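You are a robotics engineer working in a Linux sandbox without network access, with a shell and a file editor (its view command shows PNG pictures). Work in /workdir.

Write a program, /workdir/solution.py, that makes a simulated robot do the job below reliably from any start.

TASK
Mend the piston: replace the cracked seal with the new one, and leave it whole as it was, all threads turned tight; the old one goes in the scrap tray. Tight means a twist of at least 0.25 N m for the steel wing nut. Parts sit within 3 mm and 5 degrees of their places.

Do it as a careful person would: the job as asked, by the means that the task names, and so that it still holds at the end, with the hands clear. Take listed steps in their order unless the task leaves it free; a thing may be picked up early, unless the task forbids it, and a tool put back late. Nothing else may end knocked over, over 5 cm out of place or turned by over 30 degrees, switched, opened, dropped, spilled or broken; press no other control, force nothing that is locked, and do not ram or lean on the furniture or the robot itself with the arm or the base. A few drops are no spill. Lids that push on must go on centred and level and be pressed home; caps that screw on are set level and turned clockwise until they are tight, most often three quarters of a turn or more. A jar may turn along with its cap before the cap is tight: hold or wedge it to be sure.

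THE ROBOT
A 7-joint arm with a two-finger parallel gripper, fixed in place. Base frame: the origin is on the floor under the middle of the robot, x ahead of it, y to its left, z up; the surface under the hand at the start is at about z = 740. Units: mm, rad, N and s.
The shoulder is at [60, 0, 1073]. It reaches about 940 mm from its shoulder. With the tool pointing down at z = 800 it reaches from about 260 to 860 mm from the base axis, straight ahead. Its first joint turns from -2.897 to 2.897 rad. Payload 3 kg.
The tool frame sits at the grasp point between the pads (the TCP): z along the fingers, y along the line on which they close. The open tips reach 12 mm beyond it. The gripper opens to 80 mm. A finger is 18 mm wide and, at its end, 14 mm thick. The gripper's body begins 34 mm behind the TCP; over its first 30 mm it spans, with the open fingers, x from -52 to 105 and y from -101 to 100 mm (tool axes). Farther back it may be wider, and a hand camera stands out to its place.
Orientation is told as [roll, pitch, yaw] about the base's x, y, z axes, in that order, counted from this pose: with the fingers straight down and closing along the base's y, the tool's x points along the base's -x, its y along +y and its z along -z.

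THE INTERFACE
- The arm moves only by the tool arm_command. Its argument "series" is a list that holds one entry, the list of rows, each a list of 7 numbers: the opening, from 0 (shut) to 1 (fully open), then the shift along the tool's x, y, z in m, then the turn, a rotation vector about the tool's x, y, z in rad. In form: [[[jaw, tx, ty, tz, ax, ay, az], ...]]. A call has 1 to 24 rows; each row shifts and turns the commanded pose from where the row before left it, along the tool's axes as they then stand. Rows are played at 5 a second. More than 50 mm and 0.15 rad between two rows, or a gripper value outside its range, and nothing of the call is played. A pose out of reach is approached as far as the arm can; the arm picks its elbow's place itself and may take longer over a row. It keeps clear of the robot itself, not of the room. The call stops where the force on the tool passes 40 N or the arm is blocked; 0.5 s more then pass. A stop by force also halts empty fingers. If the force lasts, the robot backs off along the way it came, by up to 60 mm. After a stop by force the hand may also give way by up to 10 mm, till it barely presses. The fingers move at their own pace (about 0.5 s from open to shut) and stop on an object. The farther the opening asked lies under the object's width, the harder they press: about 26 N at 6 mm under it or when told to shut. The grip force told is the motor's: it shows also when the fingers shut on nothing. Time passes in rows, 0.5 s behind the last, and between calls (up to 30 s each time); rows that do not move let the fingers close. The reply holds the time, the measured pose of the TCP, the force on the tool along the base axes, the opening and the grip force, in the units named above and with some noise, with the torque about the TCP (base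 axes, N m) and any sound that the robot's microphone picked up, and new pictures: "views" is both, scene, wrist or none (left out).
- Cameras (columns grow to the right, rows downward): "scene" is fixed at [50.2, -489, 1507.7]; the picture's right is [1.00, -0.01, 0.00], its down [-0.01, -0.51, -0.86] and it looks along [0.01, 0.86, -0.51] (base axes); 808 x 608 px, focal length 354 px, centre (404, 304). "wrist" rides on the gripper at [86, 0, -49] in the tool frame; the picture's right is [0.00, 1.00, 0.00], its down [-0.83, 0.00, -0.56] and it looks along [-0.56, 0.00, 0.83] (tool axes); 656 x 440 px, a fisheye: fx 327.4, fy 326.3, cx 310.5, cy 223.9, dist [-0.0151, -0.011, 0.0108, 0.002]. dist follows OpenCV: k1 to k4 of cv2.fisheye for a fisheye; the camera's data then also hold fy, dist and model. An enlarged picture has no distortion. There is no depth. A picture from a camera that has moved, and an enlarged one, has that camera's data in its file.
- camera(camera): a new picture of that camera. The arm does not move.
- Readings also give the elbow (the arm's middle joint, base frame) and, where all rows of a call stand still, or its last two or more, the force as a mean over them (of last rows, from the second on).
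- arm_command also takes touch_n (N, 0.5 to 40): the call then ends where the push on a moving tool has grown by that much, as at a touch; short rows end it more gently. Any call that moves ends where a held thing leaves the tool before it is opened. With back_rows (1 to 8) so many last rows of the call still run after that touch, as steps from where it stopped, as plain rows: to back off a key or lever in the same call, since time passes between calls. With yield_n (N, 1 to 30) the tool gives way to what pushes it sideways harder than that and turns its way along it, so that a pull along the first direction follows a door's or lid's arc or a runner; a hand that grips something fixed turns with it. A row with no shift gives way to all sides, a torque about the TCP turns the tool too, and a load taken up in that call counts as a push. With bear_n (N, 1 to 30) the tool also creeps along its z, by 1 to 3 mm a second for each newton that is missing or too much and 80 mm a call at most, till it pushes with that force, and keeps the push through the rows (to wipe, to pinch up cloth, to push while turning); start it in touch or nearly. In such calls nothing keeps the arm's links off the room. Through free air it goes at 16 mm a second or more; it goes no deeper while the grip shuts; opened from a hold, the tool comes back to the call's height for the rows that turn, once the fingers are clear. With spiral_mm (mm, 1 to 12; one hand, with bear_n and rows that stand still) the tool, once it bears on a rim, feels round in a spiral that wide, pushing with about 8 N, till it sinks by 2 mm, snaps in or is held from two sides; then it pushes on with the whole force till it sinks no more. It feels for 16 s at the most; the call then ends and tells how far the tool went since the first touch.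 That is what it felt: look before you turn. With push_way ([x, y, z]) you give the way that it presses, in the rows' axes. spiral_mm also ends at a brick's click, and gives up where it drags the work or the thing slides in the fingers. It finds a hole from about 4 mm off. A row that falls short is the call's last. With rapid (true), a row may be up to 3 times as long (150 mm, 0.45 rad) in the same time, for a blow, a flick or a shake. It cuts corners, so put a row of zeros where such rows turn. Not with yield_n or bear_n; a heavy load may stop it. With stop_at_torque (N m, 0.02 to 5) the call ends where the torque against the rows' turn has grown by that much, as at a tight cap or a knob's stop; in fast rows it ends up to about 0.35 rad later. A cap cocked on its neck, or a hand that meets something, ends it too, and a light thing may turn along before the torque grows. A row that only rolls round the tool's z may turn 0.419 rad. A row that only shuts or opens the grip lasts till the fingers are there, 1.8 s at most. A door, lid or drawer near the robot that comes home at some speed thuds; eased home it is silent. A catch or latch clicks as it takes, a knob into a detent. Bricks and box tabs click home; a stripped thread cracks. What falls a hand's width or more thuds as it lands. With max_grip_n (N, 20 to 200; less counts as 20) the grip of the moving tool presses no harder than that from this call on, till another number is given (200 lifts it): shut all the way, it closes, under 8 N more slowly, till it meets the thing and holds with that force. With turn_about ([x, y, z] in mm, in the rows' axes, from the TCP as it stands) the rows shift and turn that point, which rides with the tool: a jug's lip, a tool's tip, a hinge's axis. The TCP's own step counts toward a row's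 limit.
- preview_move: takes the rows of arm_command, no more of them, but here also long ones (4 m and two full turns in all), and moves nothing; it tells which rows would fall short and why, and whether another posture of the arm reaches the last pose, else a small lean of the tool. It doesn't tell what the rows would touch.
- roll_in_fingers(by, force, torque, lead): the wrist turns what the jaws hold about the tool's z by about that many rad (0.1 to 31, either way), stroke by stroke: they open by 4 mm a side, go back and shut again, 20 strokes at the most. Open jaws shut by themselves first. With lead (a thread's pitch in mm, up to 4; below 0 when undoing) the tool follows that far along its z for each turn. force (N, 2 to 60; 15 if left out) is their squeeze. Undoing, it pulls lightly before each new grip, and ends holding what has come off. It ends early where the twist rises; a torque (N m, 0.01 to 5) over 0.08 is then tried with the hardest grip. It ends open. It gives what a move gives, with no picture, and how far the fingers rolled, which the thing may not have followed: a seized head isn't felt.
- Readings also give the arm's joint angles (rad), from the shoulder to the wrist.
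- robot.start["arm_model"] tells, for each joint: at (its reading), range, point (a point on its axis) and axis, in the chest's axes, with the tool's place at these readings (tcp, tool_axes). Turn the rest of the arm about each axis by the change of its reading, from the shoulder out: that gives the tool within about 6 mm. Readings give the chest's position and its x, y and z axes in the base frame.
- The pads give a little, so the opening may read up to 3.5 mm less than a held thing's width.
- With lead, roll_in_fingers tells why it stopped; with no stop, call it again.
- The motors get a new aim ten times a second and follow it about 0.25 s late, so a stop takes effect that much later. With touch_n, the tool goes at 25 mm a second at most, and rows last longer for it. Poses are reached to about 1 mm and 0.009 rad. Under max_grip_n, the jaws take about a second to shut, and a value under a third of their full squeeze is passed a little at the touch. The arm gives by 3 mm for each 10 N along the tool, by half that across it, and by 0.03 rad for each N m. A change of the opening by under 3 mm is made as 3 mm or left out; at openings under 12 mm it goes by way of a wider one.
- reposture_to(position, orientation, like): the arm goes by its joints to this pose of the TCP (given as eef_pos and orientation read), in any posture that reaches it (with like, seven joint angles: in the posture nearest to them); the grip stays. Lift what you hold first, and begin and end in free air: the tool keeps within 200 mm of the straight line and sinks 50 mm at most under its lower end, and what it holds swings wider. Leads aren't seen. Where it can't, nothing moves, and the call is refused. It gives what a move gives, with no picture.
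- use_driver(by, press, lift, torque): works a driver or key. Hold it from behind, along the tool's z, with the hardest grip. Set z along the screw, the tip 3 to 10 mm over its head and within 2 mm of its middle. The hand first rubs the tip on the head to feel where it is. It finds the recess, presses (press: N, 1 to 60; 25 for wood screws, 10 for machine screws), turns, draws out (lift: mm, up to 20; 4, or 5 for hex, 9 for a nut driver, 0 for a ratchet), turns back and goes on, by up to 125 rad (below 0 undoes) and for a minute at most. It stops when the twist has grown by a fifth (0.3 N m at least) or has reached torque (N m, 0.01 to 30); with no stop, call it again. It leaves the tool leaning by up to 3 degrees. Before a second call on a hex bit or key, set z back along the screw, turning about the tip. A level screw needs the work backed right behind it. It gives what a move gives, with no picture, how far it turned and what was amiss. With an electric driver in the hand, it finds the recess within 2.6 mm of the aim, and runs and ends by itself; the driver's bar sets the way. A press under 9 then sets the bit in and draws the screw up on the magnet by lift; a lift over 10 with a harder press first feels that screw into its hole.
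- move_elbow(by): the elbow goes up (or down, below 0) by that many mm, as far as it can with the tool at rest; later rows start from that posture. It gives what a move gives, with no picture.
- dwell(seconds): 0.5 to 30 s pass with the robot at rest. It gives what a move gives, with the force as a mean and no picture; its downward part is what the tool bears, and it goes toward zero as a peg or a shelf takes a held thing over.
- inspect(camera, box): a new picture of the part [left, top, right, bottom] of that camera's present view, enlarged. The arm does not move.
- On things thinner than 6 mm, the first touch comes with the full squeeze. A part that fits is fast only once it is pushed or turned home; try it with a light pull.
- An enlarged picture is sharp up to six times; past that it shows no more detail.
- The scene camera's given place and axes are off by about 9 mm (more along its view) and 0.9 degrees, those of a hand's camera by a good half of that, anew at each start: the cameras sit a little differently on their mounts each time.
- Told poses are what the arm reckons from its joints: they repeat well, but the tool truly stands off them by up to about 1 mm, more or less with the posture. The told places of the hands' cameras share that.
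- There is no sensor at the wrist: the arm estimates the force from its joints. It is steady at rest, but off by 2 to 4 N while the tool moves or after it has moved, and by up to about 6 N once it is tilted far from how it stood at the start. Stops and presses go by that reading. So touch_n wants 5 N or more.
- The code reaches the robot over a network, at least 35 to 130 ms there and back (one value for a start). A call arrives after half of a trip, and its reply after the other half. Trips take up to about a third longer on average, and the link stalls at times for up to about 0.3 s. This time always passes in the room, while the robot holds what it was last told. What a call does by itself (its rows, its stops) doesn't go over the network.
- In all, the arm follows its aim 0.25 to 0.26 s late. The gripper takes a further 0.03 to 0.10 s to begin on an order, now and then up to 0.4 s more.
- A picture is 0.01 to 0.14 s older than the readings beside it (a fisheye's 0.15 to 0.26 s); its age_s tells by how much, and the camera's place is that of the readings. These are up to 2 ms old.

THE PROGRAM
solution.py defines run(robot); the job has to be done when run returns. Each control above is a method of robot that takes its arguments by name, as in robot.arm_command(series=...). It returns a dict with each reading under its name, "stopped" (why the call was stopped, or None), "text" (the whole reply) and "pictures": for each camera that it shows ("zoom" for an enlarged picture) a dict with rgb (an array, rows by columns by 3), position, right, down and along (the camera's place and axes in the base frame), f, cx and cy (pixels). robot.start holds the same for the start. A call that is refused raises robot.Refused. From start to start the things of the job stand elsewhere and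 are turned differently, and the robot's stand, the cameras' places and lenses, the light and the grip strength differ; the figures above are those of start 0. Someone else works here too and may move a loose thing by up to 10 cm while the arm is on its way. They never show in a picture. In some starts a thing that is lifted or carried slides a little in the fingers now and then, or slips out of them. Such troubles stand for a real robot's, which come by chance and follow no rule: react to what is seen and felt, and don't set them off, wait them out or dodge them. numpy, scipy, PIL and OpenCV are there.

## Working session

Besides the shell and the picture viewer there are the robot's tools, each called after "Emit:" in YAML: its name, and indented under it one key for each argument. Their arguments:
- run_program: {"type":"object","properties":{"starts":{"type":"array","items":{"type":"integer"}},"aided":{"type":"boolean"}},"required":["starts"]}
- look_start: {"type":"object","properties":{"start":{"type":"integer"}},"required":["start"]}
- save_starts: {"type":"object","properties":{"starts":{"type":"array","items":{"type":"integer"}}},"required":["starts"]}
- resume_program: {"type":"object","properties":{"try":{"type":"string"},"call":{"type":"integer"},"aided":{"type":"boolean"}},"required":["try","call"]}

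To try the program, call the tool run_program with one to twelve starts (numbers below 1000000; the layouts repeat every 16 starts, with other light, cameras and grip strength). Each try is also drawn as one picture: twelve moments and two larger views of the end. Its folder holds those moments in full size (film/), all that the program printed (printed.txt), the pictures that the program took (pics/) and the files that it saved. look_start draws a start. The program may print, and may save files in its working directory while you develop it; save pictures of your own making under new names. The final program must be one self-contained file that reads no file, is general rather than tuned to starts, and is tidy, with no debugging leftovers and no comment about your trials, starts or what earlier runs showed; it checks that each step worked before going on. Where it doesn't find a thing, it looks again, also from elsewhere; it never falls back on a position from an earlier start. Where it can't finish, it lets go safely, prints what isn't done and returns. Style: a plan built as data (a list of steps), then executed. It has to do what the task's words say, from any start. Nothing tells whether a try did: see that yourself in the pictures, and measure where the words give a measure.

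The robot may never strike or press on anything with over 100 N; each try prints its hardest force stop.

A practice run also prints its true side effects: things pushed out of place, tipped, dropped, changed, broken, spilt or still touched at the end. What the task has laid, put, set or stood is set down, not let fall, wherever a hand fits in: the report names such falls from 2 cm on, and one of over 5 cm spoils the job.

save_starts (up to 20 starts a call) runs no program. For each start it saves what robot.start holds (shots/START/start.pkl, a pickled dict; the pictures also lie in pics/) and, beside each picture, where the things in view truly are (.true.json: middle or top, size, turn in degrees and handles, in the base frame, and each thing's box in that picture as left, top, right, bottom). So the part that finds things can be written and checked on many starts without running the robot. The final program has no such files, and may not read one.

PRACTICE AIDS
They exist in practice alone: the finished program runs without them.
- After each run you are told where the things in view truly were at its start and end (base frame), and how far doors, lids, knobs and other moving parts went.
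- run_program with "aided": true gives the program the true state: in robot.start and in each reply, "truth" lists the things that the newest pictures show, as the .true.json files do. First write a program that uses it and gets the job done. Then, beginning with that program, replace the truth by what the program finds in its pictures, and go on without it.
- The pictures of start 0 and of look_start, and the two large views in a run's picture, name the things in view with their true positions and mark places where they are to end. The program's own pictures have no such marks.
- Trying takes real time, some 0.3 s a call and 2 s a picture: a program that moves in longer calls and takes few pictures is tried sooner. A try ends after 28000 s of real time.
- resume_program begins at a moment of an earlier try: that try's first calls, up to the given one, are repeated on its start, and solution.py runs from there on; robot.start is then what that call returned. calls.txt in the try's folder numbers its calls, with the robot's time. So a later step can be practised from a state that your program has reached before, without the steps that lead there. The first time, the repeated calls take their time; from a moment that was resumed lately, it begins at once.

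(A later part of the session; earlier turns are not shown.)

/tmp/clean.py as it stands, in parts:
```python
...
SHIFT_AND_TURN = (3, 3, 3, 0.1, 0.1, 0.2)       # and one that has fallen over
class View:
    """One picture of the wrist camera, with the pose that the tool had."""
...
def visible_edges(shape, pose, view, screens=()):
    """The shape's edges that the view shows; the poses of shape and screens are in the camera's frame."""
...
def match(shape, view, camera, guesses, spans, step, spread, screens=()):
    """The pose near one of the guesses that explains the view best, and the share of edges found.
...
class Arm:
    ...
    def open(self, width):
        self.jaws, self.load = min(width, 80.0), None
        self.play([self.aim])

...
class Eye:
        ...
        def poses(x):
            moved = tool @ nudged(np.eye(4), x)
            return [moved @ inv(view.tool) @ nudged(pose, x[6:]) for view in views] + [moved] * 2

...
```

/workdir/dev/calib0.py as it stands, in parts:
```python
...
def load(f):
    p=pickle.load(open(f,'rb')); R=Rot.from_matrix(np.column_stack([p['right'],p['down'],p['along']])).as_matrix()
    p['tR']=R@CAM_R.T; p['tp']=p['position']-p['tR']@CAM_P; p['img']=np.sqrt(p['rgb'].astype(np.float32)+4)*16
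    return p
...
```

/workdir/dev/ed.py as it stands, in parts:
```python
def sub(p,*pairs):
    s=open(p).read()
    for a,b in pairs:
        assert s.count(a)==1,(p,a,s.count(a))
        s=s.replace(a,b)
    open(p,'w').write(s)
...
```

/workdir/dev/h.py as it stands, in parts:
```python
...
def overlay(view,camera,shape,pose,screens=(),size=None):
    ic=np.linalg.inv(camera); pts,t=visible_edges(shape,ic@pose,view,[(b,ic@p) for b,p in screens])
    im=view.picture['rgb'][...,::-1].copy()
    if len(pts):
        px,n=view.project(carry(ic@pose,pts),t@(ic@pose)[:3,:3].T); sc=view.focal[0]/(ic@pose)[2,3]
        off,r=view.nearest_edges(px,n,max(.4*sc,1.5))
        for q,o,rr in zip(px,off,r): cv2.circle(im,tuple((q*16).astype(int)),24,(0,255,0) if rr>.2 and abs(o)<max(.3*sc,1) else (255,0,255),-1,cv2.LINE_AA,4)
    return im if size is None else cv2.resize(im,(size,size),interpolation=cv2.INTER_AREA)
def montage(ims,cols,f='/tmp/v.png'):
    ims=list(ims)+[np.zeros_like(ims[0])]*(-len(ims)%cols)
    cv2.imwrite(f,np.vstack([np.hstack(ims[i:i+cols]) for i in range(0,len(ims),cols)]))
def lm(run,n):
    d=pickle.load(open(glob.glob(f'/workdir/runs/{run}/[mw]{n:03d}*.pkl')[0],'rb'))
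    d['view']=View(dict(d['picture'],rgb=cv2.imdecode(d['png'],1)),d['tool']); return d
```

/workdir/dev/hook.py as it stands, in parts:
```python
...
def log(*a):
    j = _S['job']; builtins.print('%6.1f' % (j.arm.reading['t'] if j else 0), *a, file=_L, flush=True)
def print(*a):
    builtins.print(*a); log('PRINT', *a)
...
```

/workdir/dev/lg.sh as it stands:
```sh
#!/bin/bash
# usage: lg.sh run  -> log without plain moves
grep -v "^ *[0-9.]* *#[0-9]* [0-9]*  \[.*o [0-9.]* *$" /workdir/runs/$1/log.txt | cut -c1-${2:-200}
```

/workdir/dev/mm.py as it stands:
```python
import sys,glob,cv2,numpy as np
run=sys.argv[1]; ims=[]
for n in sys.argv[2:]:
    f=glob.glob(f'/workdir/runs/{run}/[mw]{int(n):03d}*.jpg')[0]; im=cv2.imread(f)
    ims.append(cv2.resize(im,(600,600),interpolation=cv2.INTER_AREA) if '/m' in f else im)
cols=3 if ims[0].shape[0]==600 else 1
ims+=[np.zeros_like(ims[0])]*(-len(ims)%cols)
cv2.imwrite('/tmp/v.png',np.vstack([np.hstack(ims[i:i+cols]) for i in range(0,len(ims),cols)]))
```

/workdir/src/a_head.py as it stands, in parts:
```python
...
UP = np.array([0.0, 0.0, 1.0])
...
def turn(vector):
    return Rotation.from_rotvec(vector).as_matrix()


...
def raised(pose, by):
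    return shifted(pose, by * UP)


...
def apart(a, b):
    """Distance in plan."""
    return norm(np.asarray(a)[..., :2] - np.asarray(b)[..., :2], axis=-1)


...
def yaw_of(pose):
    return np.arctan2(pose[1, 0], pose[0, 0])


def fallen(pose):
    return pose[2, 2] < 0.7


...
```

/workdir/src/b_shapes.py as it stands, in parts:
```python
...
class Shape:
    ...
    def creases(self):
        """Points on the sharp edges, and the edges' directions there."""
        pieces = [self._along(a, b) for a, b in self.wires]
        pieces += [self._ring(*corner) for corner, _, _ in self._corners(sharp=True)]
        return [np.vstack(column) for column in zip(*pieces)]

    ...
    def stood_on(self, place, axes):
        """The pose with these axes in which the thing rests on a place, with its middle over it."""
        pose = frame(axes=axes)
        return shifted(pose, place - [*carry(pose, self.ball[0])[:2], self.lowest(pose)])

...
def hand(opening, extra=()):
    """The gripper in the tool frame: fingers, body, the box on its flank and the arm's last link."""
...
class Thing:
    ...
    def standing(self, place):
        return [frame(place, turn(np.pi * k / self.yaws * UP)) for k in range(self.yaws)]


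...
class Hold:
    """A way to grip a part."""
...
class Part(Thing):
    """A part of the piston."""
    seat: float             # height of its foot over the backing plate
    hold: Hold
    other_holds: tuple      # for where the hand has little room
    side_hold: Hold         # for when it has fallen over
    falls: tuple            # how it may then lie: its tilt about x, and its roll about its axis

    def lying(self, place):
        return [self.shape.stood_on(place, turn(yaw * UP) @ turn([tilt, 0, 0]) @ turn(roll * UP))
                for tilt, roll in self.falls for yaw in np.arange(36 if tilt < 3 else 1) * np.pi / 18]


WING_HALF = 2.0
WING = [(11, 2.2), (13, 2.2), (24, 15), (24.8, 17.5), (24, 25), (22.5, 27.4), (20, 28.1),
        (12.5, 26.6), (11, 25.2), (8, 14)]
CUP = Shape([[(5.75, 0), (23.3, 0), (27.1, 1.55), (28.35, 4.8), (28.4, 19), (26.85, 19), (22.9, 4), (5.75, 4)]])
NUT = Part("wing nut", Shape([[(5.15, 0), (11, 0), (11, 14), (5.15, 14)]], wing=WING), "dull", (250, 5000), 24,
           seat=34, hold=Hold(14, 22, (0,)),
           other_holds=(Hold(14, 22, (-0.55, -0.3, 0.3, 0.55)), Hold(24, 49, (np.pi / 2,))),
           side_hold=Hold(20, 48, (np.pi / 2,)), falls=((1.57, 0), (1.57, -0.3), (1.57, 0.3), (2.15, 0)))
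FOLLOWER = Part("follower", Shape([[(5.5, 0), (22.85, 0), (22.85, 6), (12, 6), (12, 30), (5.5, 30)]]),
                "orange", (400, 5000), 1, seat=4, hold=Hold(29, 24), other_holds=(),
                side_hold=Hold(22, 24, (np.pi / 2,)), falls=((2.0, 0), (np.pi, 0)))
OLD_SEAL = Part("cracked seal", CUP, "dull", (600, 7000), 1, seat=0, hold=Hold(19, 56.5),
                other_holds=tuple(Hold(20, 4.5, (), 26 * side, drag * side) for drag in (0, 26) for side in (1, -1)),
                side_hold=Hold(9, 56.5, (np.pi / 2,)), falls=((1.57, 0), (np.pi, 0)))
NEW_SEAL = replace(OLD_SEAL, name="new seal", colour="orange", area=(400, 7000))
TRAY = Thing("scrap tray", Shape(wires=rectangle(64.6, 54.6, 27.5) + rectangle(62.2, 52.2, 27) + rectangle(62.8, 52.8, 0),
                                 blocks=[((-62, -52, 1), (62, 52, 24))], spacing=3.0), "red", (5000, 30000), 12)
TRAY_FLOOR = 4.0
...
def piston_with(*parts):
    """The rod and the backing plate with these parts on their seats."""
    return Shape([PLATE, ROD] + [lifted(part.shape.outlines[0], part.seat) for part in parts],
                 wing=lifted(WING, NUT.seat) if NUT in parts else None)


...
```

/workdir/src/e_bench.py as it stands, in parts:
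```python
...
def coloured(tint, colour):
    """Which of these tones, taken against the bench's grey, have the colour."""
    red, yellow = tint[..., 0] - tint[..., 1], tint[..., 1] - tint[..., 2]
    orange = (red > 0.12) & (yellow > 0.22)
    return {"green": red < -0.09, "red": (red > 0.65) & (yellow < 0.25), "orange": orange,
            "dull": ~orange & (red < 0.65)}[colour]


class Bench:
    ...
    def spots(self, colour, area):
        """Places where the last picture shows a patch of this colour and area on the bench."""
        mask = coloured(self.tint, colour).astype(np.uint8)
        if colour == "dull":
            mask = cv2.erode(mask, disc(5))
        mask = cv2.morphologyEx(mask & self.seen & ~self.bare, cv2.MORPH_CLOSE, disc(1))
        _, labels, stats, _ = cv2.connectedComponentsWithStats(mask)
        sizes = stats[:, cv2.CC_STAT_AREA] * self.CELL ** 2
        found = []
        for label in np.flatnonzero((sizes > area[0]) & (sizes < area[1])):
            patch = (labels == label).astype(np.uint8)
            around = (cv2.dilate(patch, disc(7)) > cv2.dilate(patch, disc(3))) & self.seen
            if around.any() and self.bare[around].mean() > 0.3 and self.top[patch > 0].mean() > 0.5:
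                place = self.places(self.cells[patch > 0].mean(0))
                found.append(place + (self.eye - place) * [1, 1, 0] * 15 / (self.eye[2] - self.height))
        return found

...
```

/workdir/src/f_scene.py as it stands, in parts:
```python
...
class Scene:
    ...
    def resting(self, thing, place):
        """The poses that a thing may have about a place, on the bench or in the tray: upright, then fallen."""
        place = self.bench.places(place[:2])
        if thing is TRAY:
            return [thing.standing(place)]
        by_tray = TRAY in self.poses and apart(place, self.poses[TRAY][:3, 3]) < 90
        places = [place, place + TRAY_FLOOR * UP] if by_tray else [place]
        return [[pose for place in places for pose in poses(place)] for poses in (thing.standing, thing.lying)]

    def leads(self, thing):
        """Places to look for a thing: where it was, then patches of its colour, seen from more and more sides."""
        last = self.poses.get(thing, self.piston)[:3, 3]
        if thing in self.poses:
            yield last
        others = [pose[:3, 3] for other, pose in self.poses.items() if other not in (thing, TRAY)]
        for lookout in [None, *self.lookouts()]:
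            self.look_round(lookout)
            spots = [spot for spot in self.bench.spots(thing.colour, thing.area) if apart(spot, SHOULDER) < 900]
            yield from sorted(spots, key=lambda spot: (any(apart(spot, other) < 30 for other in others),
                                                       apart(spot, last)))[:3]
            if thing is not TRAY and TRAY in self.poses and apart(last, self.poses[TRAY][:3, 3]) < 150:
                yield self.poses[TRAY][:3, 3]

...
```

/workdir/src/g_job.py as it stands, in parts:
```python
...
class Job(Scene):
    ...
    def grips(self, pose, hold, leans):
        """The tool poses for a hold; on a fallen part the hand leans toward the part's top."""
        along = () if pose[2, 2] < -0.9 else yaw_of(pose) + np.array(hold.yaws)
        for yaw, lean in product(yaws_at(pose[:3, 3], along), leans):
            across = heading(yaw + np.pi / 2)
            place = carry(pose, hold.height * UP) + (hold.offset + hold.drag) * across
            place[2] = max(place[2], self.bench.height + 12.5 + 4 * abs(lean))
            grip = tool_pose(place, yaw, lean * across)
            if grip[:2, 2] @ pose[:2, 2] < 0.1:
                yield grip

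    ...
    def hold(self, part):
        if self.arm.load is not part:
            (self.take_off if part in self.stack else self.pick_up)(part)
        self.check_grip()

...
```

```bash
cd /workdir; dev/lg.sh 021_start10 170 | awk '/STEP lay wing/{f=1} f' | grep -B7 -A9 "PRINT" | grep -v "wide\|spots\|roomiest none" | awk '/cracked seal slipped/{c=1} {print} c&&n++>14{exit}' | cut -c1-165 | tail -135
```

```text
 197.9       TRUE steel wing nut [645.0, 64.0, 755.0] 12.0 2
 199.6       TRUE steel wing nut [649.0, 24.0, 749.0] 11.0 122
 199.6       #141 7  [644.7, 62.9, 859.7] [0.003, 0.45, -1.351] F [0.1, -1.0, 0.8] Tz -0.03 o 0.0 ['stopped in row 5: the held thing left the tool; the commanded pos
 200.9 PRINT Trouble: the wing nut slipped out of the fingers.
 200.9 recover 
 203.1   roomiest [644.7  62.9 919.3] [ 0.11  0.   -0.    0.  ] room 22.0
 207.6   match 031_nut [647.78  40.02 739.52] yaw 148.9 tilt 0.0 share 0.18 moved [  3.08 -22.88   0.22] cpu 0.9
 207.6   match 032_nut [648.98  44.51 752.23] yaw 3.1 tilt 87.0 share 0.31 moved [  4.28 -32.36   1.96] cpu 2.8
 207.6   roomiest [644.7  62.9 919.3] [ 1.01  0.   -0.    0.  ] room 22.0
 214.6   match 033_nut [649.88  30.59 737.78] yaw 133.7 tilt 0.0 share 0.18 moved [  5.18 -32.31  -1.51] cpu 0.9
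 214.6   match 034_nut [630.75  25.77 751.17] yaw 53.1 tilt 89.8 share 0.38 moved [-13.95 -51.1    0.9 ] cpu 2.9
--
 308.3   roomiest [450.34 194.2  753.32] [ 1.86  0.36  0.11 -0.  ] room 22.0
 318.6   match 054_nut [445.73 210.46 755.69] yaw 16.3 tilt 121.5 share 0.75 moved [ 0.13  0.01 -1.2 ] cpu 0.3
 318.6 grasp wing nut  
 323.0       #217 8 {'touch_n': 8} [451.1, 194.7, 754.2] [0.0, -0.386, 1.868] F [-0.7, 0.0, 6.2] Tz 0.11 o 73.8 
 325.2       TRUE steel wing nut [451.0, 198.0, 750.0] -164.0 120
 326.8       TRUE steel wing nut [462.0, 120.0, 750.0] -157.0 112
 326.8       #219 7  [449.9, 194.2, 920.0] [-0.003, -0.384, 1.864] F [-1.5, -0.1, -0.3] Tz -0.22 o 0.0 ['heard: thud', 'stopped in row 7: the held thing left the too
 328.9 PRINT Trouble: the wing nut slipped out of the fingers.
 328.9 recover 
 328.9       TRUE steel wing nut [460.0, 115.0, 749.0] -157.0 122
 329.9 pick_up wing nut
 329.9   roomiest [449.9 194.2 919.3] [ 0.46  0.   -0.    0.  ] room 22.0
 334.1   match 055_nut [475.73 183.44 738.74] yaw 135.0 tilt 0.0 share 0.07 moved [ 25.83 -10.76  -0.56] cpu 0.8
 334.1   match 056_nut [483.29 186.33 756.39] yaw -46.0 tilt 115.4 share 0.33 moved [ 33.39 -21.85   6.12] cpu 2.5
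 334.1   roomiest [449.9 194.2 919.3] [ 1.36  0.   -0.    0.  ] room 22.0
 340.7   match 057_nut [468.59 226.75 738.61] yaw -3.0 tilt 0.0 share 0.09 moved [18.69 32.55 -0.68] cpu 0.8
 340.7   match 058_nut [454.69 215.99 756.11] yaw -43.1 tilt 113.1 share 0.33 moved [4.79 7.82 5.84] cpu 2.8
--
 354.3   match 062_nut [653.68 349.74 738.66] yaw 52.7 tilt 0.0 share 0.62 moved [37.43 26.8  -0.63] cpu 0.8
 354.3   roomiest [653.68 349.74 752.66] [ 0.92  0.   -0.    0.  ] room 0.0
 354.3   roomiest [653.68 349.74 752.66] [ 0.92  0.   -0.    0.  ] room 0.0
 354.3   roomiest [653.68 349.74 752.66] [ 0.62  0.   -0.    0.  ] room 0.0
 354.3   roomiest [653.68 349.74 752.66] [ 0.62  0.   -0.    0.  ] room 0.0
 354.3   roomiest [653.68 349.74 762.66] [-0.65  0.   -0.    0.  ] room 0.0
 354.3   roomiest [653.68 349.74 762.66] [-0.65  0.   -0.    0.  ] room 0.0
 354.3 PRINT Trouble: the hand does not fit in at the wing nut.
 354.3 recover 
 354.3 pick_up wing nut
 354.3   roomiest [653.68 349.74 919.3 ] [ 0.53  0.   -0.    0.  ] room 22.0
 359.6   match 063_nut [661.65 327.27 738.02] yaw 20.4 tilt 0.0 share 0.32 moved [  7.97 -22.47  -1.28] cpu 0.8
 359.6   match 064_nut [628.64 324.79 750.84] yaw 45.5 tilt 84.5 share 0.53 moved [-25.05 -38.93   0.57] cpu 2.7
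 359.6   roomiest [653.68 349.74 919.3 ] [ 1.43  0.   -0.    0.  ] room 22.0
 366.4   match 065_nut [627.41 322.24 738.99] yaw 95.1 tilt 0.0 share 0.21 moved [-26.27 -27.49  -0.3 ] cpu 0.4
 366.4   match 066_nut [673.68 364.73 750.38] yaw -49.3 tilt 85.6 share 0.50 moved [20.    1.01  0.11] cpu 1.0
--
 396.2   roomiest [663.28 340.67 753.8 ] [-0.37  0.18  0.47 -0.  ] room 0.0
 396.2   roomiest [663.28 340.67 752.8 ] [-0.37  0.09  0.23 -0.  ] room 0.0
 396.2   roomiest [663.28 340.67 751.8 ] [-0.37  0.   -0.    0.  ] room 0.0
 396.2   roomiest [663.28 340.67 753.32] [ 2.77  0.14  0.35 -0.  ] room 0.0
 396.2   roomiest [663.28 340.67 753.8 ] [-0.37  0.18  0.47 -0.  ] room 0.0
 396.2   roomiest [663.28 340.67 752.8 ] [-0.37  0.09  0.23 -0.  ] room 0.0
 396.2   roomiest [663.28 340.67 751.8 ] [-0.37  0.   -0.    0.  ] room 0.0
 396.2 PRINT Trouble: the hand does not fit in at the wing nut.
 396.2 recover 
 396.2 pick_up wing nut
 396.2   roomiest [644.64 347.91 919.3 ] [ 0.54  0.   -0.    0.  ] room 22.0
 403.1   match 077_nut [660.95 328.3  737.38] yaw 12.9 tilt 0.0 share 0.33 moved [ 16.31 -19.61  -1.92] cpu 0.8
 403.1   match 078_nut [627.68 325.78 751.19] yaw 45.5 tilt 83.5 share 0.51 moved [-16.96 -36.11   0.92] cpu 2.7
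 403.1   roomiest [644.64 347.91 919.3 ] [ 1.44  0.   -0.    0.  ] room 22.0
 409.9   match 079_nut [634.51 325.72 739.58] yaw 87.2 tilt 0.0 share 0.19 moved [-10.13 -22.19   0.29] cpu 0.4
 409.9   match 080_nut [646.58 357.48 756.47] yaw 75.0 tilt 128.9 share 0.50 moved [ 1.94 -4.41  6.2 ] cpu 1.2
--
 525.9   roomiest [648.03  60.49 780.57] [-0.68  0.76  0.92 -0.  ] room 22.0
 525.9       TRUE steel wing nut [644.0, 63.0, 914.0] 50.0 28
 529.7       TRUE steel wing nut [670.0, 38.0, 750.0] 56.0 90
 529.7       #344 4  [648.5, 59.9, 819.8] [0.031, 1.192, -0.656] F [-2.1, 1.2, -0.4] Tz 0.23 o 0.0 ['stopped in row 4: the held thing left the tool; the commanded po
 531.3 PRINT Trouble: the wing nut slipped out of the fingers.
 531.3 recover 
 533.6 pick_up wing nut
 533.6   roomiest [648.5  59.9 919.3] [ 0.1  0.  -0.   0. ] room 22.0
 538.3   match 109_nut [662.51  39.33 738.08] yaw 74.8 tilt 0.0 share 0.20 moved [ 14.01 -20.57  -1.22] cpu 0.9
 538.3   match 110_nut [657.48  46.08 749.59] yaw 56.4 tilt 89.9 share 0.73 moved [  8.98 -27.8   -0.68] cpu 3.0
 538.3   roomiest [674.13  35.   753.32] [ 2.56  0.21  0.32 -0.  ] room 22.0
 551.0   match 111_nut [656.91  46.14 749.65] yaw 56.1 tilt 89.8 share 0.82 moved [-0.56  0.07  0.07] cpu 0.4
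 551.0 grasp wing nut  
 553.4       #358 8 {'touch_n': 8} [673.3, 34.8, 754.3] [0.0, -0.379, 2.553] F [-1.7, 0.6, 1.3] Tz 0.04 o 73.4 
--
 649.8   roomiest [646.37  64.31 763.35] [ 0.11 -0.1   0.88  0.  ] room 22.0
 649.8       TRUE steel wing nut [644.0, 64.0, 913.0] 78.0 18
 652.1       TRUE steel wing nut [599.0, 68.0, 750.0] -108.0 117
 652.1       #418 5  [646.1, 63.6, 819.5] [-0.002, 0.89, 0.111] F [0.0, 0.4, 0.7] Tz 0.21 o 0.0 ['stopped in row 5: the held thing left the tool; the commanded pose 
 653.4 PRINT Trouble: the wing nut slipped out of the fingers.
 653.4 recover 
 653.4       TRUE steel wing nut [599.0, 69.0, 749.0] -108.0 122
 655.7 pick_up wing nut
 655.7   roomiest [646.1  63.6 919.3] [ 0.11  0.   -0.    0.  ] room 22.0
 658.8   match 124_nut [604.07  67.43 738.02] yaw 8.0 tilt 0.0 share 0.20 moved [-42.03   3.83  -1.28] cpu 0.9
 658.8   match 125_nut [593.28  59.36 750.12] yaw 161.0 tilt 85.6 share 0.35 moved [-52.82 -18.22  -0.15] cpu 3.1
 658.8   roomiest [646.1  63.6 919.3] [ 1.01  0.   -0.    0.  ] room 22.0
 666.1   match 126_nut [614.13  67.58 739.38] yaw 132.0 tilt 0.0 share 0.22 moved [-31.97   3.98   0.08] cpu 1.0
 666.1   match 127_nut [614.26  61.79 753.71] yaw -104.1 tilt 88.6 share 0.31 moved [-31.84 -15.79   3.44] cpu 3.2
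--
 733.0       TRUE brass follower [657.0, 305.0, 906.0] -41.0 0
 733.8       TRUE brass follower [657.0, 305.0, 907.0] -41.0 0
 734.9   match 137_follower [ 0.21 -0.06 28.45] yaw 73.1 tilt 179.8 share 0.91 moved [16.06 -0.06  4.27] cpu 0.5
 734.9   check_grip [ 0.21 -0.06 28.45] axis [  -3.14    2.36 -999.99]
 734.9   free_spot [672.   64.  739.3]
 734.9       TRUE brass follower [677.0, 154.0, 755.0] -53.0 0
 734.9       #472 9  [675.0, 114.4, 934.8] [0.007, -0.004, 0.18] F [0.2, -0.8, 1.5] Tz 0.01 o 0.0 ['heard: thud', 'stopped in row 8: the held thing left the tool; th
 737.5 PRINT Trouble: the follower slipped out of the fingers.
 737.5 recover 
 738.4 pick_up follower
 738.4   roomiest [675.  114.4 919.3] [ 0.18  0.   -0.    0.  ] room 22.0
 740.3   match 138_follower [676.87 154.65 738.47] yaw 2.3 tilt 0.0 share 0.89 moved [ 1.87 40.25 -0.82] cpu 0.6
 740.3   roomiest [676.87 154.65 767.47] [ 0.77  0.   -0.    0.  ] room 22.0
 746.7   match 139_follower [676.87 154.41 738.69] yaw 0.0 tilt 0.0 share 0.97 moved [ 0.   -0.24  0.22] cpu 0.4
 746.7 grasp follower  
 749.1       #484 8 {'touch_n': 8} [676.5, 154.1, 768.2] [0.002, 0.002, 0.766] F [-0.7, -0.1, 0.8] Tz 0.16 o 46.1 
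 752.5       TRUE brass follower [676.0, 154.0, 906.0] -53.0 0
--
 785.3       TRUE cracked seal [656.0, 304.0, 909.0] -45.0 0
 786.3       TRUE cracked seal [657.0, 304.0, 910.0] -45.0 0
 787.3   match 145_cup [ 0.34  0.   20.56] yaw 76.7 tilt 179.8 share 0.84 moved [11.27  0.    4.62] cpu 0.6
 787.3   check_grip [ 0.34  0.   20.56] axis [  -2.64    2.05 -999.99]
 787.3   roomiest [487.51 487.3  919.3 ] [ 0.85  0.   -0.    0.  ] room 22.0
 787.3       TRUE cracked seal [547.0, 425.0, 764.0] -3.0 38
 787.3       #514 9  [523.1, 457.7, 920.7] [0.005, -0.005, 0.782] F [-0.6, -0.3, 0.4] Tz -0.1 o 0.0 ['heard: thud', 'stopped in row 8: the held thing left the tool; 
 790.2 PRINT Trouble: the cracked seal slipped out of the fingers.
 790.2 recover 
 791.2 pick_up cracked seal
 791.2   roomiest [523.1 457.7 919.3] [ 0.78  0.   -0.    0.  ] room 22.0
 793.1   match 146_cup [548.3  423.3  738.59] yaw -5.9 tilt 0.0 share 0.16 moved [ 25.2 -34.4  -0.7] cpu 0.6
 793.1   match 147_cup [534.   421.4  773.32] yaw -131.9 tilt 95.0 share 0.41 moved [ 10.9  -45.8    5.65] cpu 1.9
 793.1   roomiest [558.04 419.46 919.3 ] [ 0.7  0.  -0.   0. ] room 22.0
 798.1   match 149_cup [547.85 423.48 740.49] yaw -3.6 tilt 0.0 share 0.22 moved [-10.19   4.02   1.2 ] cpu 0.6
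--
 837.9   roomiest [411.65 283.   919.3 ] [ 0.68  0.   -0.    0.  ] room 22.0
 841.6   match 162_cup [449.3  268.47 737.82] yaw -0.0 tilt 0.0 share 0.10 moved [ 37.65 -14.53  -1.47] cpu 0.6
 841.6   match 163_cup [393.17 283.45 767.85] yaw 142.0 tilt 88.9 share 0.21 moved [-18.47  -9.05   0.17] cpu 1.3
 847.7 PRINT Trouble: the cracked seal is nowhere to be seen.
 847.7 recover 
 847.7 pick_up cracked seal
 847.7   roomiest [523.1 457.7 919.3] [ 0.78  0.   -0.    0.  ] room 22.0
```

```bash
cd /workdir && python3 dev/mm.py 021_start10 62 64 146 149 150 32; dev/lg.sh 021_start10 150 | awk '$1>=340 && $1<=354.4' | grep -v roomiest; dev/lg.sh 021_start10 150 | awk '$1>=207 && $1<=250' | grep -v roomiest | head -30
```

```text
 340.7   match 057_nut [468.59 226.75 738.61] yaw -3.0 tilt 0.0 share 0.09 moved [18.69 32.55 -0.68] cpu 0.8
 340.7   match 058_nut [454.69 215.99 756.11] yaw -43.1 tilt 113.1 share 0.33 moved [4.79 7.82 5.84] cpu 2.8
 340.7   wide 59 [450.4 194.2 918.6]
 340.7   spots dull [[616.0, 323.0], [685.0, 267.0]]
 347.6   match 060_nut [623.67 335.59 737.51] yaw 70.8 tilt 0.0 share 0.23 moved [ 7.41 12.66 -1.78] cpu 0.8
 347.6   match 061_nut [633.49 329.91 750.54] yaw 47.3 tilt 82.5 share 0.45 moved [17.23 -7.    0.27] cpu 2.7
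 354.3   match 062_nut [653.68 349.74 738.66] yaw 52.7 tilt 0.0 share 0.62 moved [37.43 26.8  -0.63] cpu 0.8
 354.3 PRINT Trouble: the hand does not fit in at the wing nut.
 354.3 recover 
 354.3 pick_up wing nut
 207.6   match 031_nut [647.78  40.02 739.52] yaw 148.9 tilt 0.0 share 0.18 moved [  3.08 -22.88   0.22] cpu 0.9
 207.6   match 032_nut [648.98  44.51 752.23] yaw 3.1 tilt 87.0 share 0.31 moved [  4.28 -32.36   1.96] cpu 2.8
 214.6   match 033_nut [649.88  30.59 737.78] yaw 133.7 tilt 0.0 share 0.18 moved [  5.18 -32.31  -1.51] cpu 0.9
 214.6   match 034_nut [630.75  25.77 751.17] yaw 53.1 tilt 89.8 share 0.38 moved [-13.95 -51.1    0.9 ] cpu 2.9
 214.6   wide 35 [644.8  62.7 919.4]
 214.6   spots dull []
 222.9   wide 36 [ 337.2  328.8 1088.8]
 222.9   spots dull [[615.0, 332.0]]
 226.4   match 037_nut [623.75 336.16 737.71] yaw 0.2 tilt 0.0 share 0.21 moved [ 8.65  3.72 -1.59] cpu 0.8
 226.4   match 038_nut [633.07 329.91 750.11] yaw 48.0 tilt 81.0 share 0.46 moved [ 17.97 -16.51  -0.16] cpu 2.7
 233.2   match 039_nut [640.51 339.5  739.96] yaw 59.9 tilt 0.0 share 0.24 moved [25.41  7.05  0.66] cpu 0.7
 233.2   match 040_nut [633.38 360.59 750.27] yaw 69.1 tilt 89.9 share 0.38 moved [18.28 14.17  0.  ] cpu 2.5
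 240.7   wide 41 [ 488.8   30.5 1089. ]
 240.7   spots dull [[614.0, 325.0], [698.0, 277.0], [882.0, -393.0]]
 244.4   match 042_nut [689.54 300.67 738.47] yaw 53.0 tilt 0.0 share 0.31 moved [-8.58 23.21 -0.83] cpu 0.8
 244.4   match 043_nut [676.94 279.26 750.63] yaw -153.5 tilt 88.0 share 0.41 moved [-21.18 -12.17   0.36] cpu 2.7
```

View /tmp/v.png

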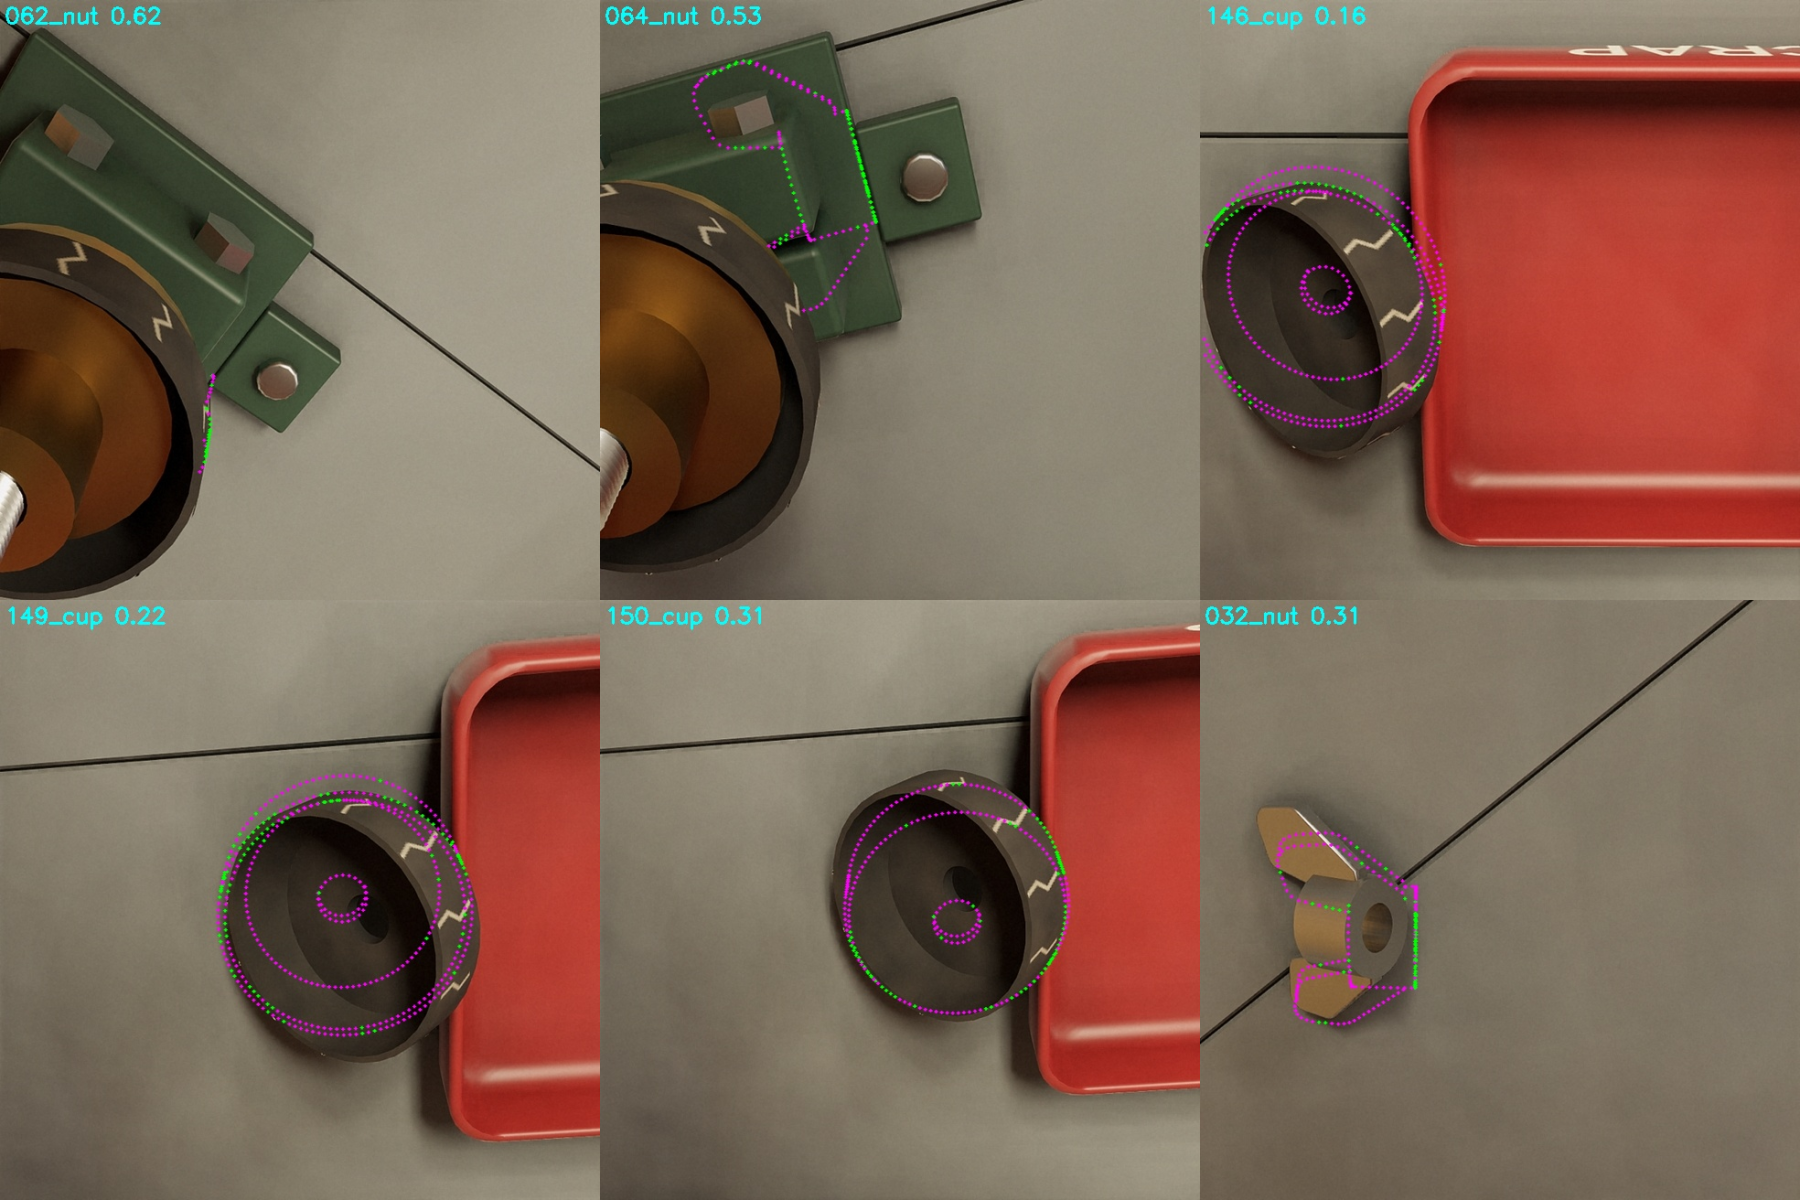

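```bash
cd /workdir && python3 dev/mm.py 021_start10 35 36 41 59; cat dev/h.py; cat dev/t17.py
```

```text
import sys, pickle, time, glob, json
sys.path.insert(0,'/workdir/dev')
src=''.join(open(f).read() for f in sorted(glob.glob('/workdir/src/*.py')))
exec(compile(src,'/tmp/all.py','exec')); open('/tmp/all.py','w').write(src)
np.set_printoptions(suppress=True,linewidth=200,precision=2)
TILT=np.arctan2(0.562,0.827)
NOM=frame([86,0,-49.3],np.array([[0,-np.cos(TILT),-np.sin(TILT)],[1,0,0],[0,-np.sin(TILT),np.cos(TILT)]]))
def ld(f):
    p=pickle.load(open(f,'rb')); R=Rotation.from_matrix(np.column_stack([p['right'],p['down'],p['along']])).as_matrix()
    return View(p,frame(p['eef'],R@NOM[:3,:3].T))
def overlay(view,camera,shape,pose,screens=(),size=None):
    ic=np.linalg.inv(camera); pts,t=visible_edges(shape,ic@pose,view,[(b,ic@p) for b,p in screens])
    im=view.picture['rgb'][...,::-1].copy()
    if len(pts):
        px,n=view.project(carry(ic@pose,pts),t@(ic@pose)[:3,:3].T); sc=view.focal[0]/(ic@pose)[2,3]
        off,r=view.nearest_edges(px,n,max(.4*sc,1.5))
        for q,o,rr in zip(px,off,r): cv2.circle(im,tuple((q*16).astype(int)),24,(0,255,0) if rr>.2 and abs(o)<max(.3*sc,1) else (255,0,255),-1,cv2.LINE_AA,4)
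    return im if size is None else cv2.resize(im,(size,size),interpolation=cv2.INTER_AREA)
def montage(ims,cols,f='/tmp/v.png'):
    ims=list(ims)+[np.zeros_like(ims[0])]*(-len(ims)%cols)
    cv2.imwrite(f,np.vstack([np.hstack(ims[i:i+cols]) for i in range(0,len(ims),cols)]))
def lm(run,n):
    d=pickle.load(open(glob.glob(f'/workdir/runs/{run}/[mw]{n:03d}*.pkl')[0],'rb'))
    d['view']=View(dict(d['picture'],rgb=cv2.imdecode(d['png'],1)),d['tool']); return d
exec(open('/workdir/dev/h.py').read())
ims=[]
for n in (53,54,56,57):
    d=lm('017_start10',n); v=d['view']; place=d['guesses'][0][:3,3]
    t=time.time(); g=NUT.lying(place)
    pose,share=match(NUT.shape,v,d['camera'],g,(32,32,0),32/12,SHIFT_AND_TURN,[(hand(d['opening']),v.tool)])
    print(n,pose[:3,3],pose[:3,2],pose[:3,0],share,time.time()-t); ims.append(overlay(v,d['camera'],NUT.shape,pose,size=600))
montage(ims,2)
```

View /tmp/v.png

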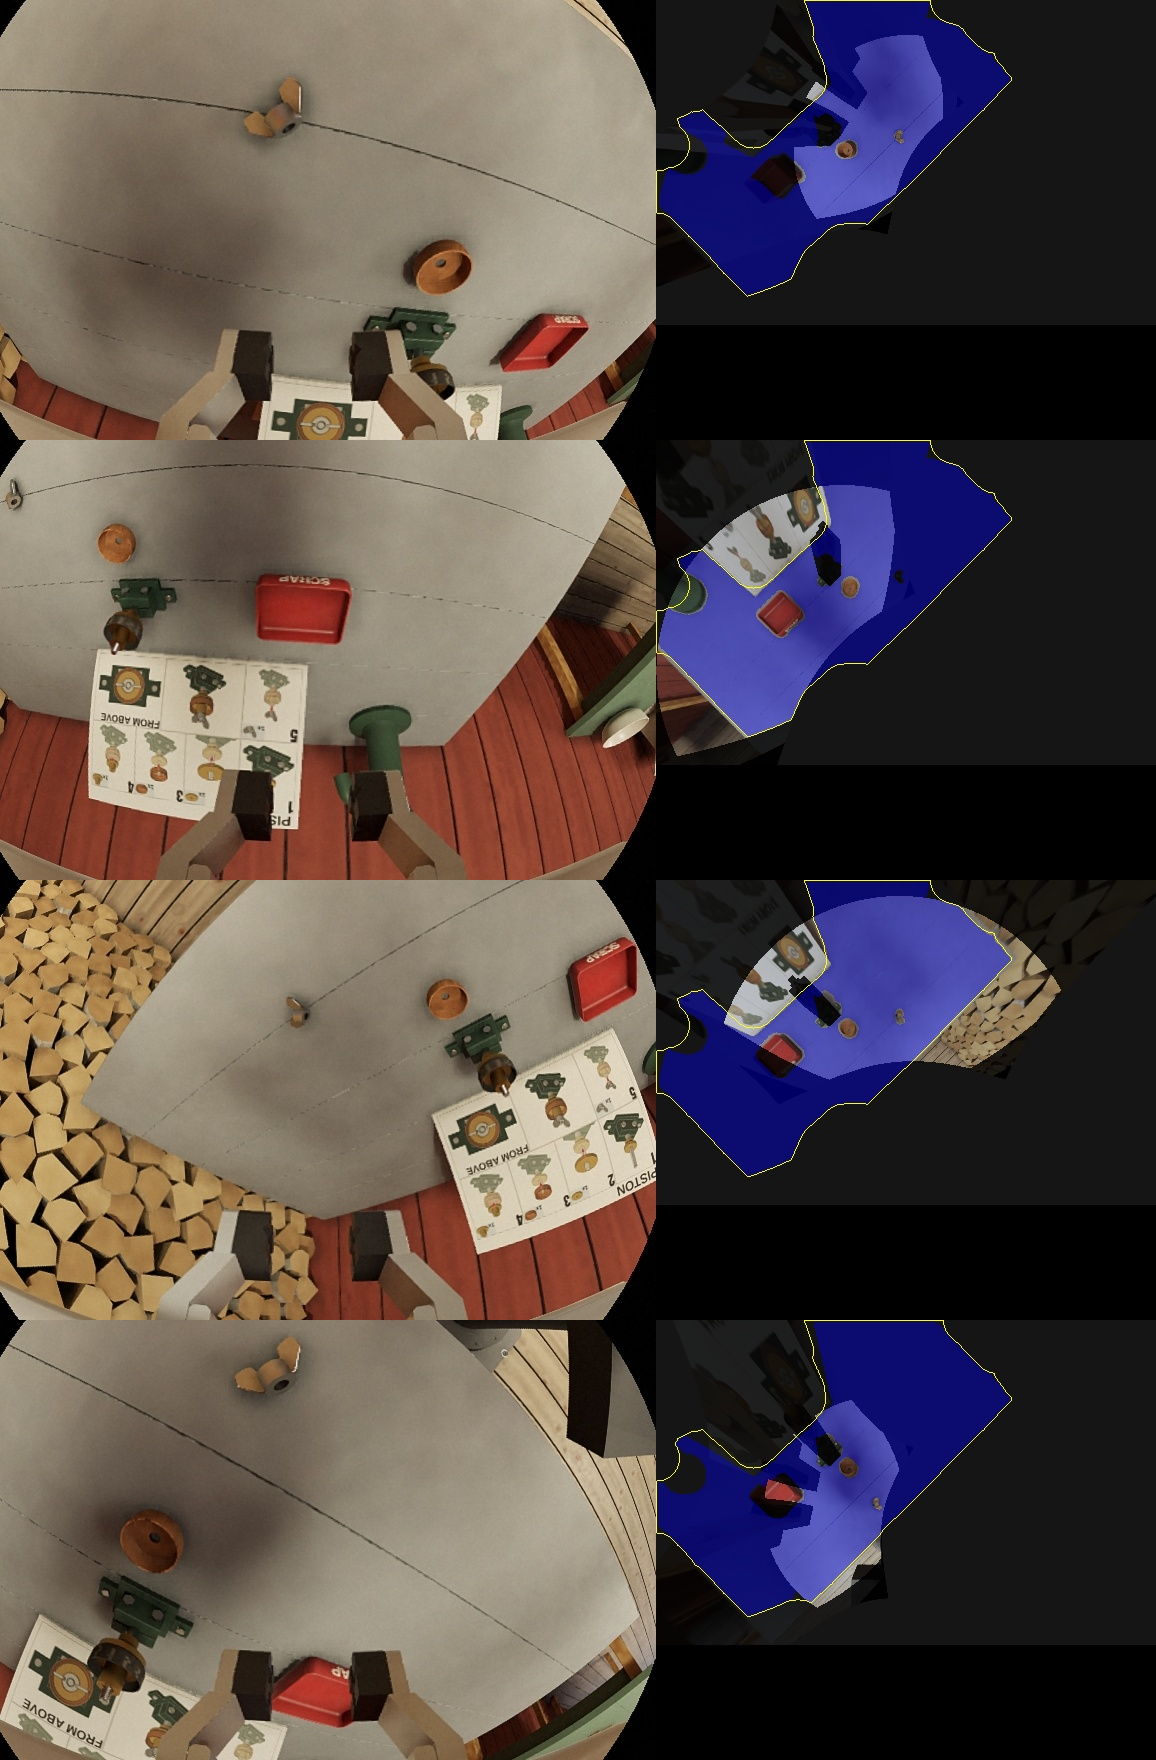

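```bash
cd /workdir && python3 - <<'EOF'
exec(open('dev/ed.py').read())
sub('src/a_head.py',("pose[2, 2] < 0.7","pose[2, 2] < 0.98"))
sub('src/b_shapes.py',
("""        return [self.shape.stood_on(place, turn(yaw * UP) @ turn([tilt, 0, 0]) @ turn(roll * UP))
                for tilt, roll in self.falls for yaw in np.arange(36 if tilt < 3 else 1) * np.pi / 18]
""","""        return [self.shape.stood_on(place, turn(yaw * UP) @ turn([tilt, 0, 0]) @ turn(roll * UP))
                for tilt, roll in self.falls for yaw in np.arange(0, 2 * np.pi, 0.22 / np.sin(tilt))]
"""),
("WING_HALF = 2.0\n","ANY_TILT = tuple((tilt, 0) for tilt in np.linspace(0.3, 3.14, 11))\nWING_HALF = 2.0\n"),
('wing=WING), "dull"','wing=WING), "steel"'),
("side_hold=Hold(20, 48, (np.pi / 2,)), falls=((1.57, 0), (1.57, -0.3), (1.57, 0.3), (2.15, 0)))","side_hold=Hold(20, 48), falls=((1.57, 0), (1.57, -0.35), (1.57, 0.35), (2.13, 0), (3.14, 0)))"),
("side_hold=Hold(22, 24, (np.pi / 2,)), falls=((2.0, 0), (np.pi, 0)))","side_hold=Hold(22, 24), falls=ANY_TILT)"),
("side_hold=Hold(9, 56.5, (np.pi / 2,)), falls=((1.57, 0), (np.pi, 0)))","side_hold=Hold(14, 56.5), falls=ANY_TILT)"),
("For when" if 0 else "    side_hold: Hold         # for when it has fallen over\n    falls: tuple            # how it may then lie: its tilt about x, and its roll about its axis",
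 "    side_hold: Hold         # for when it has fallen over or leans on something\n    falls: tuple            # how it may then lie: its tilt about x, and its roll about its axis"),
)
sub('src/b_shapes.py',(", (2.13, 0), (3.14, 0)))",", (2.13, 0)))"))
sub('src/e_bench.py',
('''    return {"green": red < -0.09, "red": (red > 0.65) & (yellow < 0.25), "orange": orange,
            "dull": ~orange & (red < 0.65)}[colour]''','''    bright_red = (red > 0.65) & (yellow < 0.25)
    return {"green": red < -0.09, "red": bright_red, "orange": orange, "dull": ~orange & (red < 0.65),
            "steel": ~bright_red}[colour]'''),
('if colour == "dull":','if colour in ("dull", "steel"):'))
sub('src/f_scene.py',
("""        places = [place, place + TRAY_FLOOR * UP] if by_tray else [place]
        return [[pose for place in places for pose in poses(place)] for poses in (thing.standing, thing.lying)]
""","""        in_tray = thing.standing(place + TRAY_FLOOR * UP) if by_tray else []
        return [thing.standing(place) + in_tray, thing.lying(place + TRAY_FLOOR / 2 * by_tray * UP)]
"""),
("""        others = [pose[:3, 3] for other, pose in self.poses.items() if other not in (thing, TRAY)]
""","""        others = np.array([pose[:3, 3] for other, pose in self.poses.items() if other not in (thing, TRAY)])
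"""),
("""            yield from sorted(spots, key=lambda spot: (any(apart(spot, other) < 30 for other in others),
                                                       apart(spot, last)))[:3]
""","""            yield from sorted(spots, key=lambda spot: (
                apart(spot, others).min() < 30 or apart(spot, self.piston[:3, 3]) < 65, apart(spot, last)))[:3]
"""))
sub('src/g_job.py',
("""        along = () if pose[2, 2] < -0.9 else yaw_of(pose) + np.array(hold.yaws)
""","""        sideways = abs(pose[2, 2]) < 0.98
        along = [np.arctan2(pose[1, 2], pose[0, 2])] if sideways else yaw_of(pose) + np.array(hold.yaws)
"""))
EOF
cat > dev/t18.py <<'EOF'
exec(open('/workdir/dev/h.py').read())
import re,collections
P={p.name:p for p in (OLD_SEAL,NEW_SEAL,FOLLOWER,NUT)}
SH={'cup':CUP,'nut':NUT.shape,'follower':FOLLOWER.shape,'tray':TRAY.shape}
res=collections.defaultdict(list)
for run in ('017_start13','017_start15','017_start11','017_start3','021_start14','021_start13','021_start10'):
    for l in open(f'runs/{run}/log.txt'):
        m=re.search(r'match (\d+)_(\w+) .*share ([\d.]+)',l)
        if not m or float(m[3])<0.5: continue
        d=pickle.load(open(f'runs/{run}/m{m[1]}_{m[2]}.pkl','rb')); v=View(dict(d['picture'],rgb=cv2.imdecode(d['png'],1)),d['tool'])
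        shape=SH.get(m[2]) or piston_with(OLD_SEAL,FOLLOWER,NUT); held=d['pose'][2,3]<100; ic=inv(d['camera'])
        scr=[(hand(d['opening']),ic@(np.eye(4) if held else v.tool))]
        if not held and d['piston'] is not None and m[2]!='piston':
            scr+=[(piston_with(),ic@d['piston'])]+[(P[n].shape,ic@raised(d['piston'],P[n].seat)) for n in d['stack'] if P[n].shape is not shape or apart(d['pose'][:3,3],d['piston'][:3,3])>10]
        n=len(visible_edges(shape,ic@d['pose'],v,scr)[0])
        res[m[2],held].append((round(n/len(shape.creases[0]),2),float(m[3]),run[-7:],m[1]))
for k,v in res.items(): print(k,len(v),sorted(v)[:6])
EOF
python3 dev/t18.py
cat > dev/t19.py <<'EOF'
exec(open('/workdir/dev/h.py').read())
ims=[]
for run,n,part in (('021_start10',146,OLD_SEAL),('021_start10',149,OLD_SEAL),('021_start10',151,OLD_SEAL),('019_start7',38,FOLLOWER),('019_start9',38,FOLLOWER),('020_start14',34,NUT),('020_start14',37,NUT),('020_start14',51,NUT),('020_start14',54,NUT)):
    d=lm(run,n); v=d['view']; place=d['guesses'][0][:3,3]
    t=time.time(); g=part.lying(place)
    pose,share=match(part.shape,v,d['camera'],g,(32,32,0),32/12,SHIFT_AND_TURN,[(hand(d['opening']),v.tool)])
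    print(n,len(g),pose[:3,3],pose[:3,2],'%.2f %.1f s'%(share,time.time()-t)); ims.append(overlay(v,d['camera'],part.shape,pose,size=500))
montage(ims,3)
EOF
python3 dev/t19.py
```

```text
('piston', np.False_) 28 [(0.51, 0.78, 'start13', '004'), (0.51, 0.79, 'start10', '004'), (0.51, 0.8, '_start3', '004'), (0.51, 0.8, 'start13', '004'), (0.51, 0.81, 'start15', '004'), (0.52, 0.78, 'start11', '004')]
('cup', np.False_) 65 [(0.64, 0.76, 'start13', '010'), (0.65, 0.74, 'start13', '010'), (0.72, 0.53, 'start10', '267'), (0.72, 0.6, 'start10', '265'), (0.75, 0.92, 'start11', '052'), (0.75, 0.92, 'start13', '118')]
('tray', np.False_) 29 [(0.64, 0.75, 'start11', '042'), (0.65, 0.57, 'start13', '039'), (0.65, 0.57, 'start15', '040'), (0.65, 0.7, 'start13', '105'), (0.65, 0.73, '_start3', '039'), (0.65, 0.81, 'start14', '126')]
('nut', np.False_) 249 [(0.11, 0.5, 'start10', '066'), (0.11, 0.62, 'start10', '062'), (0.19, 0.5, 'start10', '080'), (0.26, 0.78, 'start10', '076'), (0.29, 0.53, 'start10', '098'), (0.61, 0.56, 'start13', '084')]
('nut', np.True_) 50 [(0.52, 0.85, 'start13', '061'), (0.52, 0.85, 'start14', '029'), (0.52, 0.89, 'start13', '060'), (0.53, 0.84, 'start14', '027'), (0.54, 0.86, 'start14', '141'), (0.54, 0.87, 'start13', '127')]
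('follower', np.False_) 38 [(0.55, 0.91, 'start13', '057'), (0.56, 0.89, 'start14', '137'), (0.56, 0.91, 'start11', '057'), (0.59, 0.92, 'start15', '062'), (0.59, 0.93, 'start13', '123'), (0.6, 0.97, 'start11', '030')]
('follower', np.True_) 28 [(0.59, 0.88, '_start3', '033'), (0.59, 0.89, '_start3', '031'), (0.59, 0.89, 'start13', '088'), (0.59, 0.9, '_start3', '053'), (0.59, 0.9, 'start13', '056'), (0.59, 0.9, 'start13', '121')]
('cup', np.True_) 44 [(0.59, 0.8, 'start14', '119'), (0.59, 0.85, 'start14', '116'), (0.59, 0.86, 'start13', '098'), (0.59, 0.91, 'start13', '095'), (0.59, 0.91, 'start13', '096'), (0.6, 0.85, 'start14', '117')]
146 206 [542.48 428.84 755.6 ] [ 0.43 -0.43  0.79] 0.81 4.9 s
149 206 [542.44 428.77 755.74] [ 0.43 -0.43  0.79] 0.83 4.8 s
151 206 [499.27 531.19 755.53] [0.58 0.58 0.57] 0.69 4.4 s
38 206 [323.97 399.73 761.44] [ 0.91  0.12 -0.39] 0.92 4.2 s
38 206 [602.9  208.03 761.94] [ 0.23 -0.9  -0.38] 0.91 3.8 s
34 112 [532.5  259.97 751.28] [ 0.47 -0.88 -0.04] 0.68 2.1 s
37 112 [505.74 266.54 756.04] [-0.76  0.36 -0.54] 0.83 2.3 s
51 112 [526.07 239.99 749.81] [ 0.83 -0.56  0.03] 0.70 1.9 s
54 112 [496.56 226.39 749.53] [-0.26 -0.97 -0.01] 0.70 2.0 s
```

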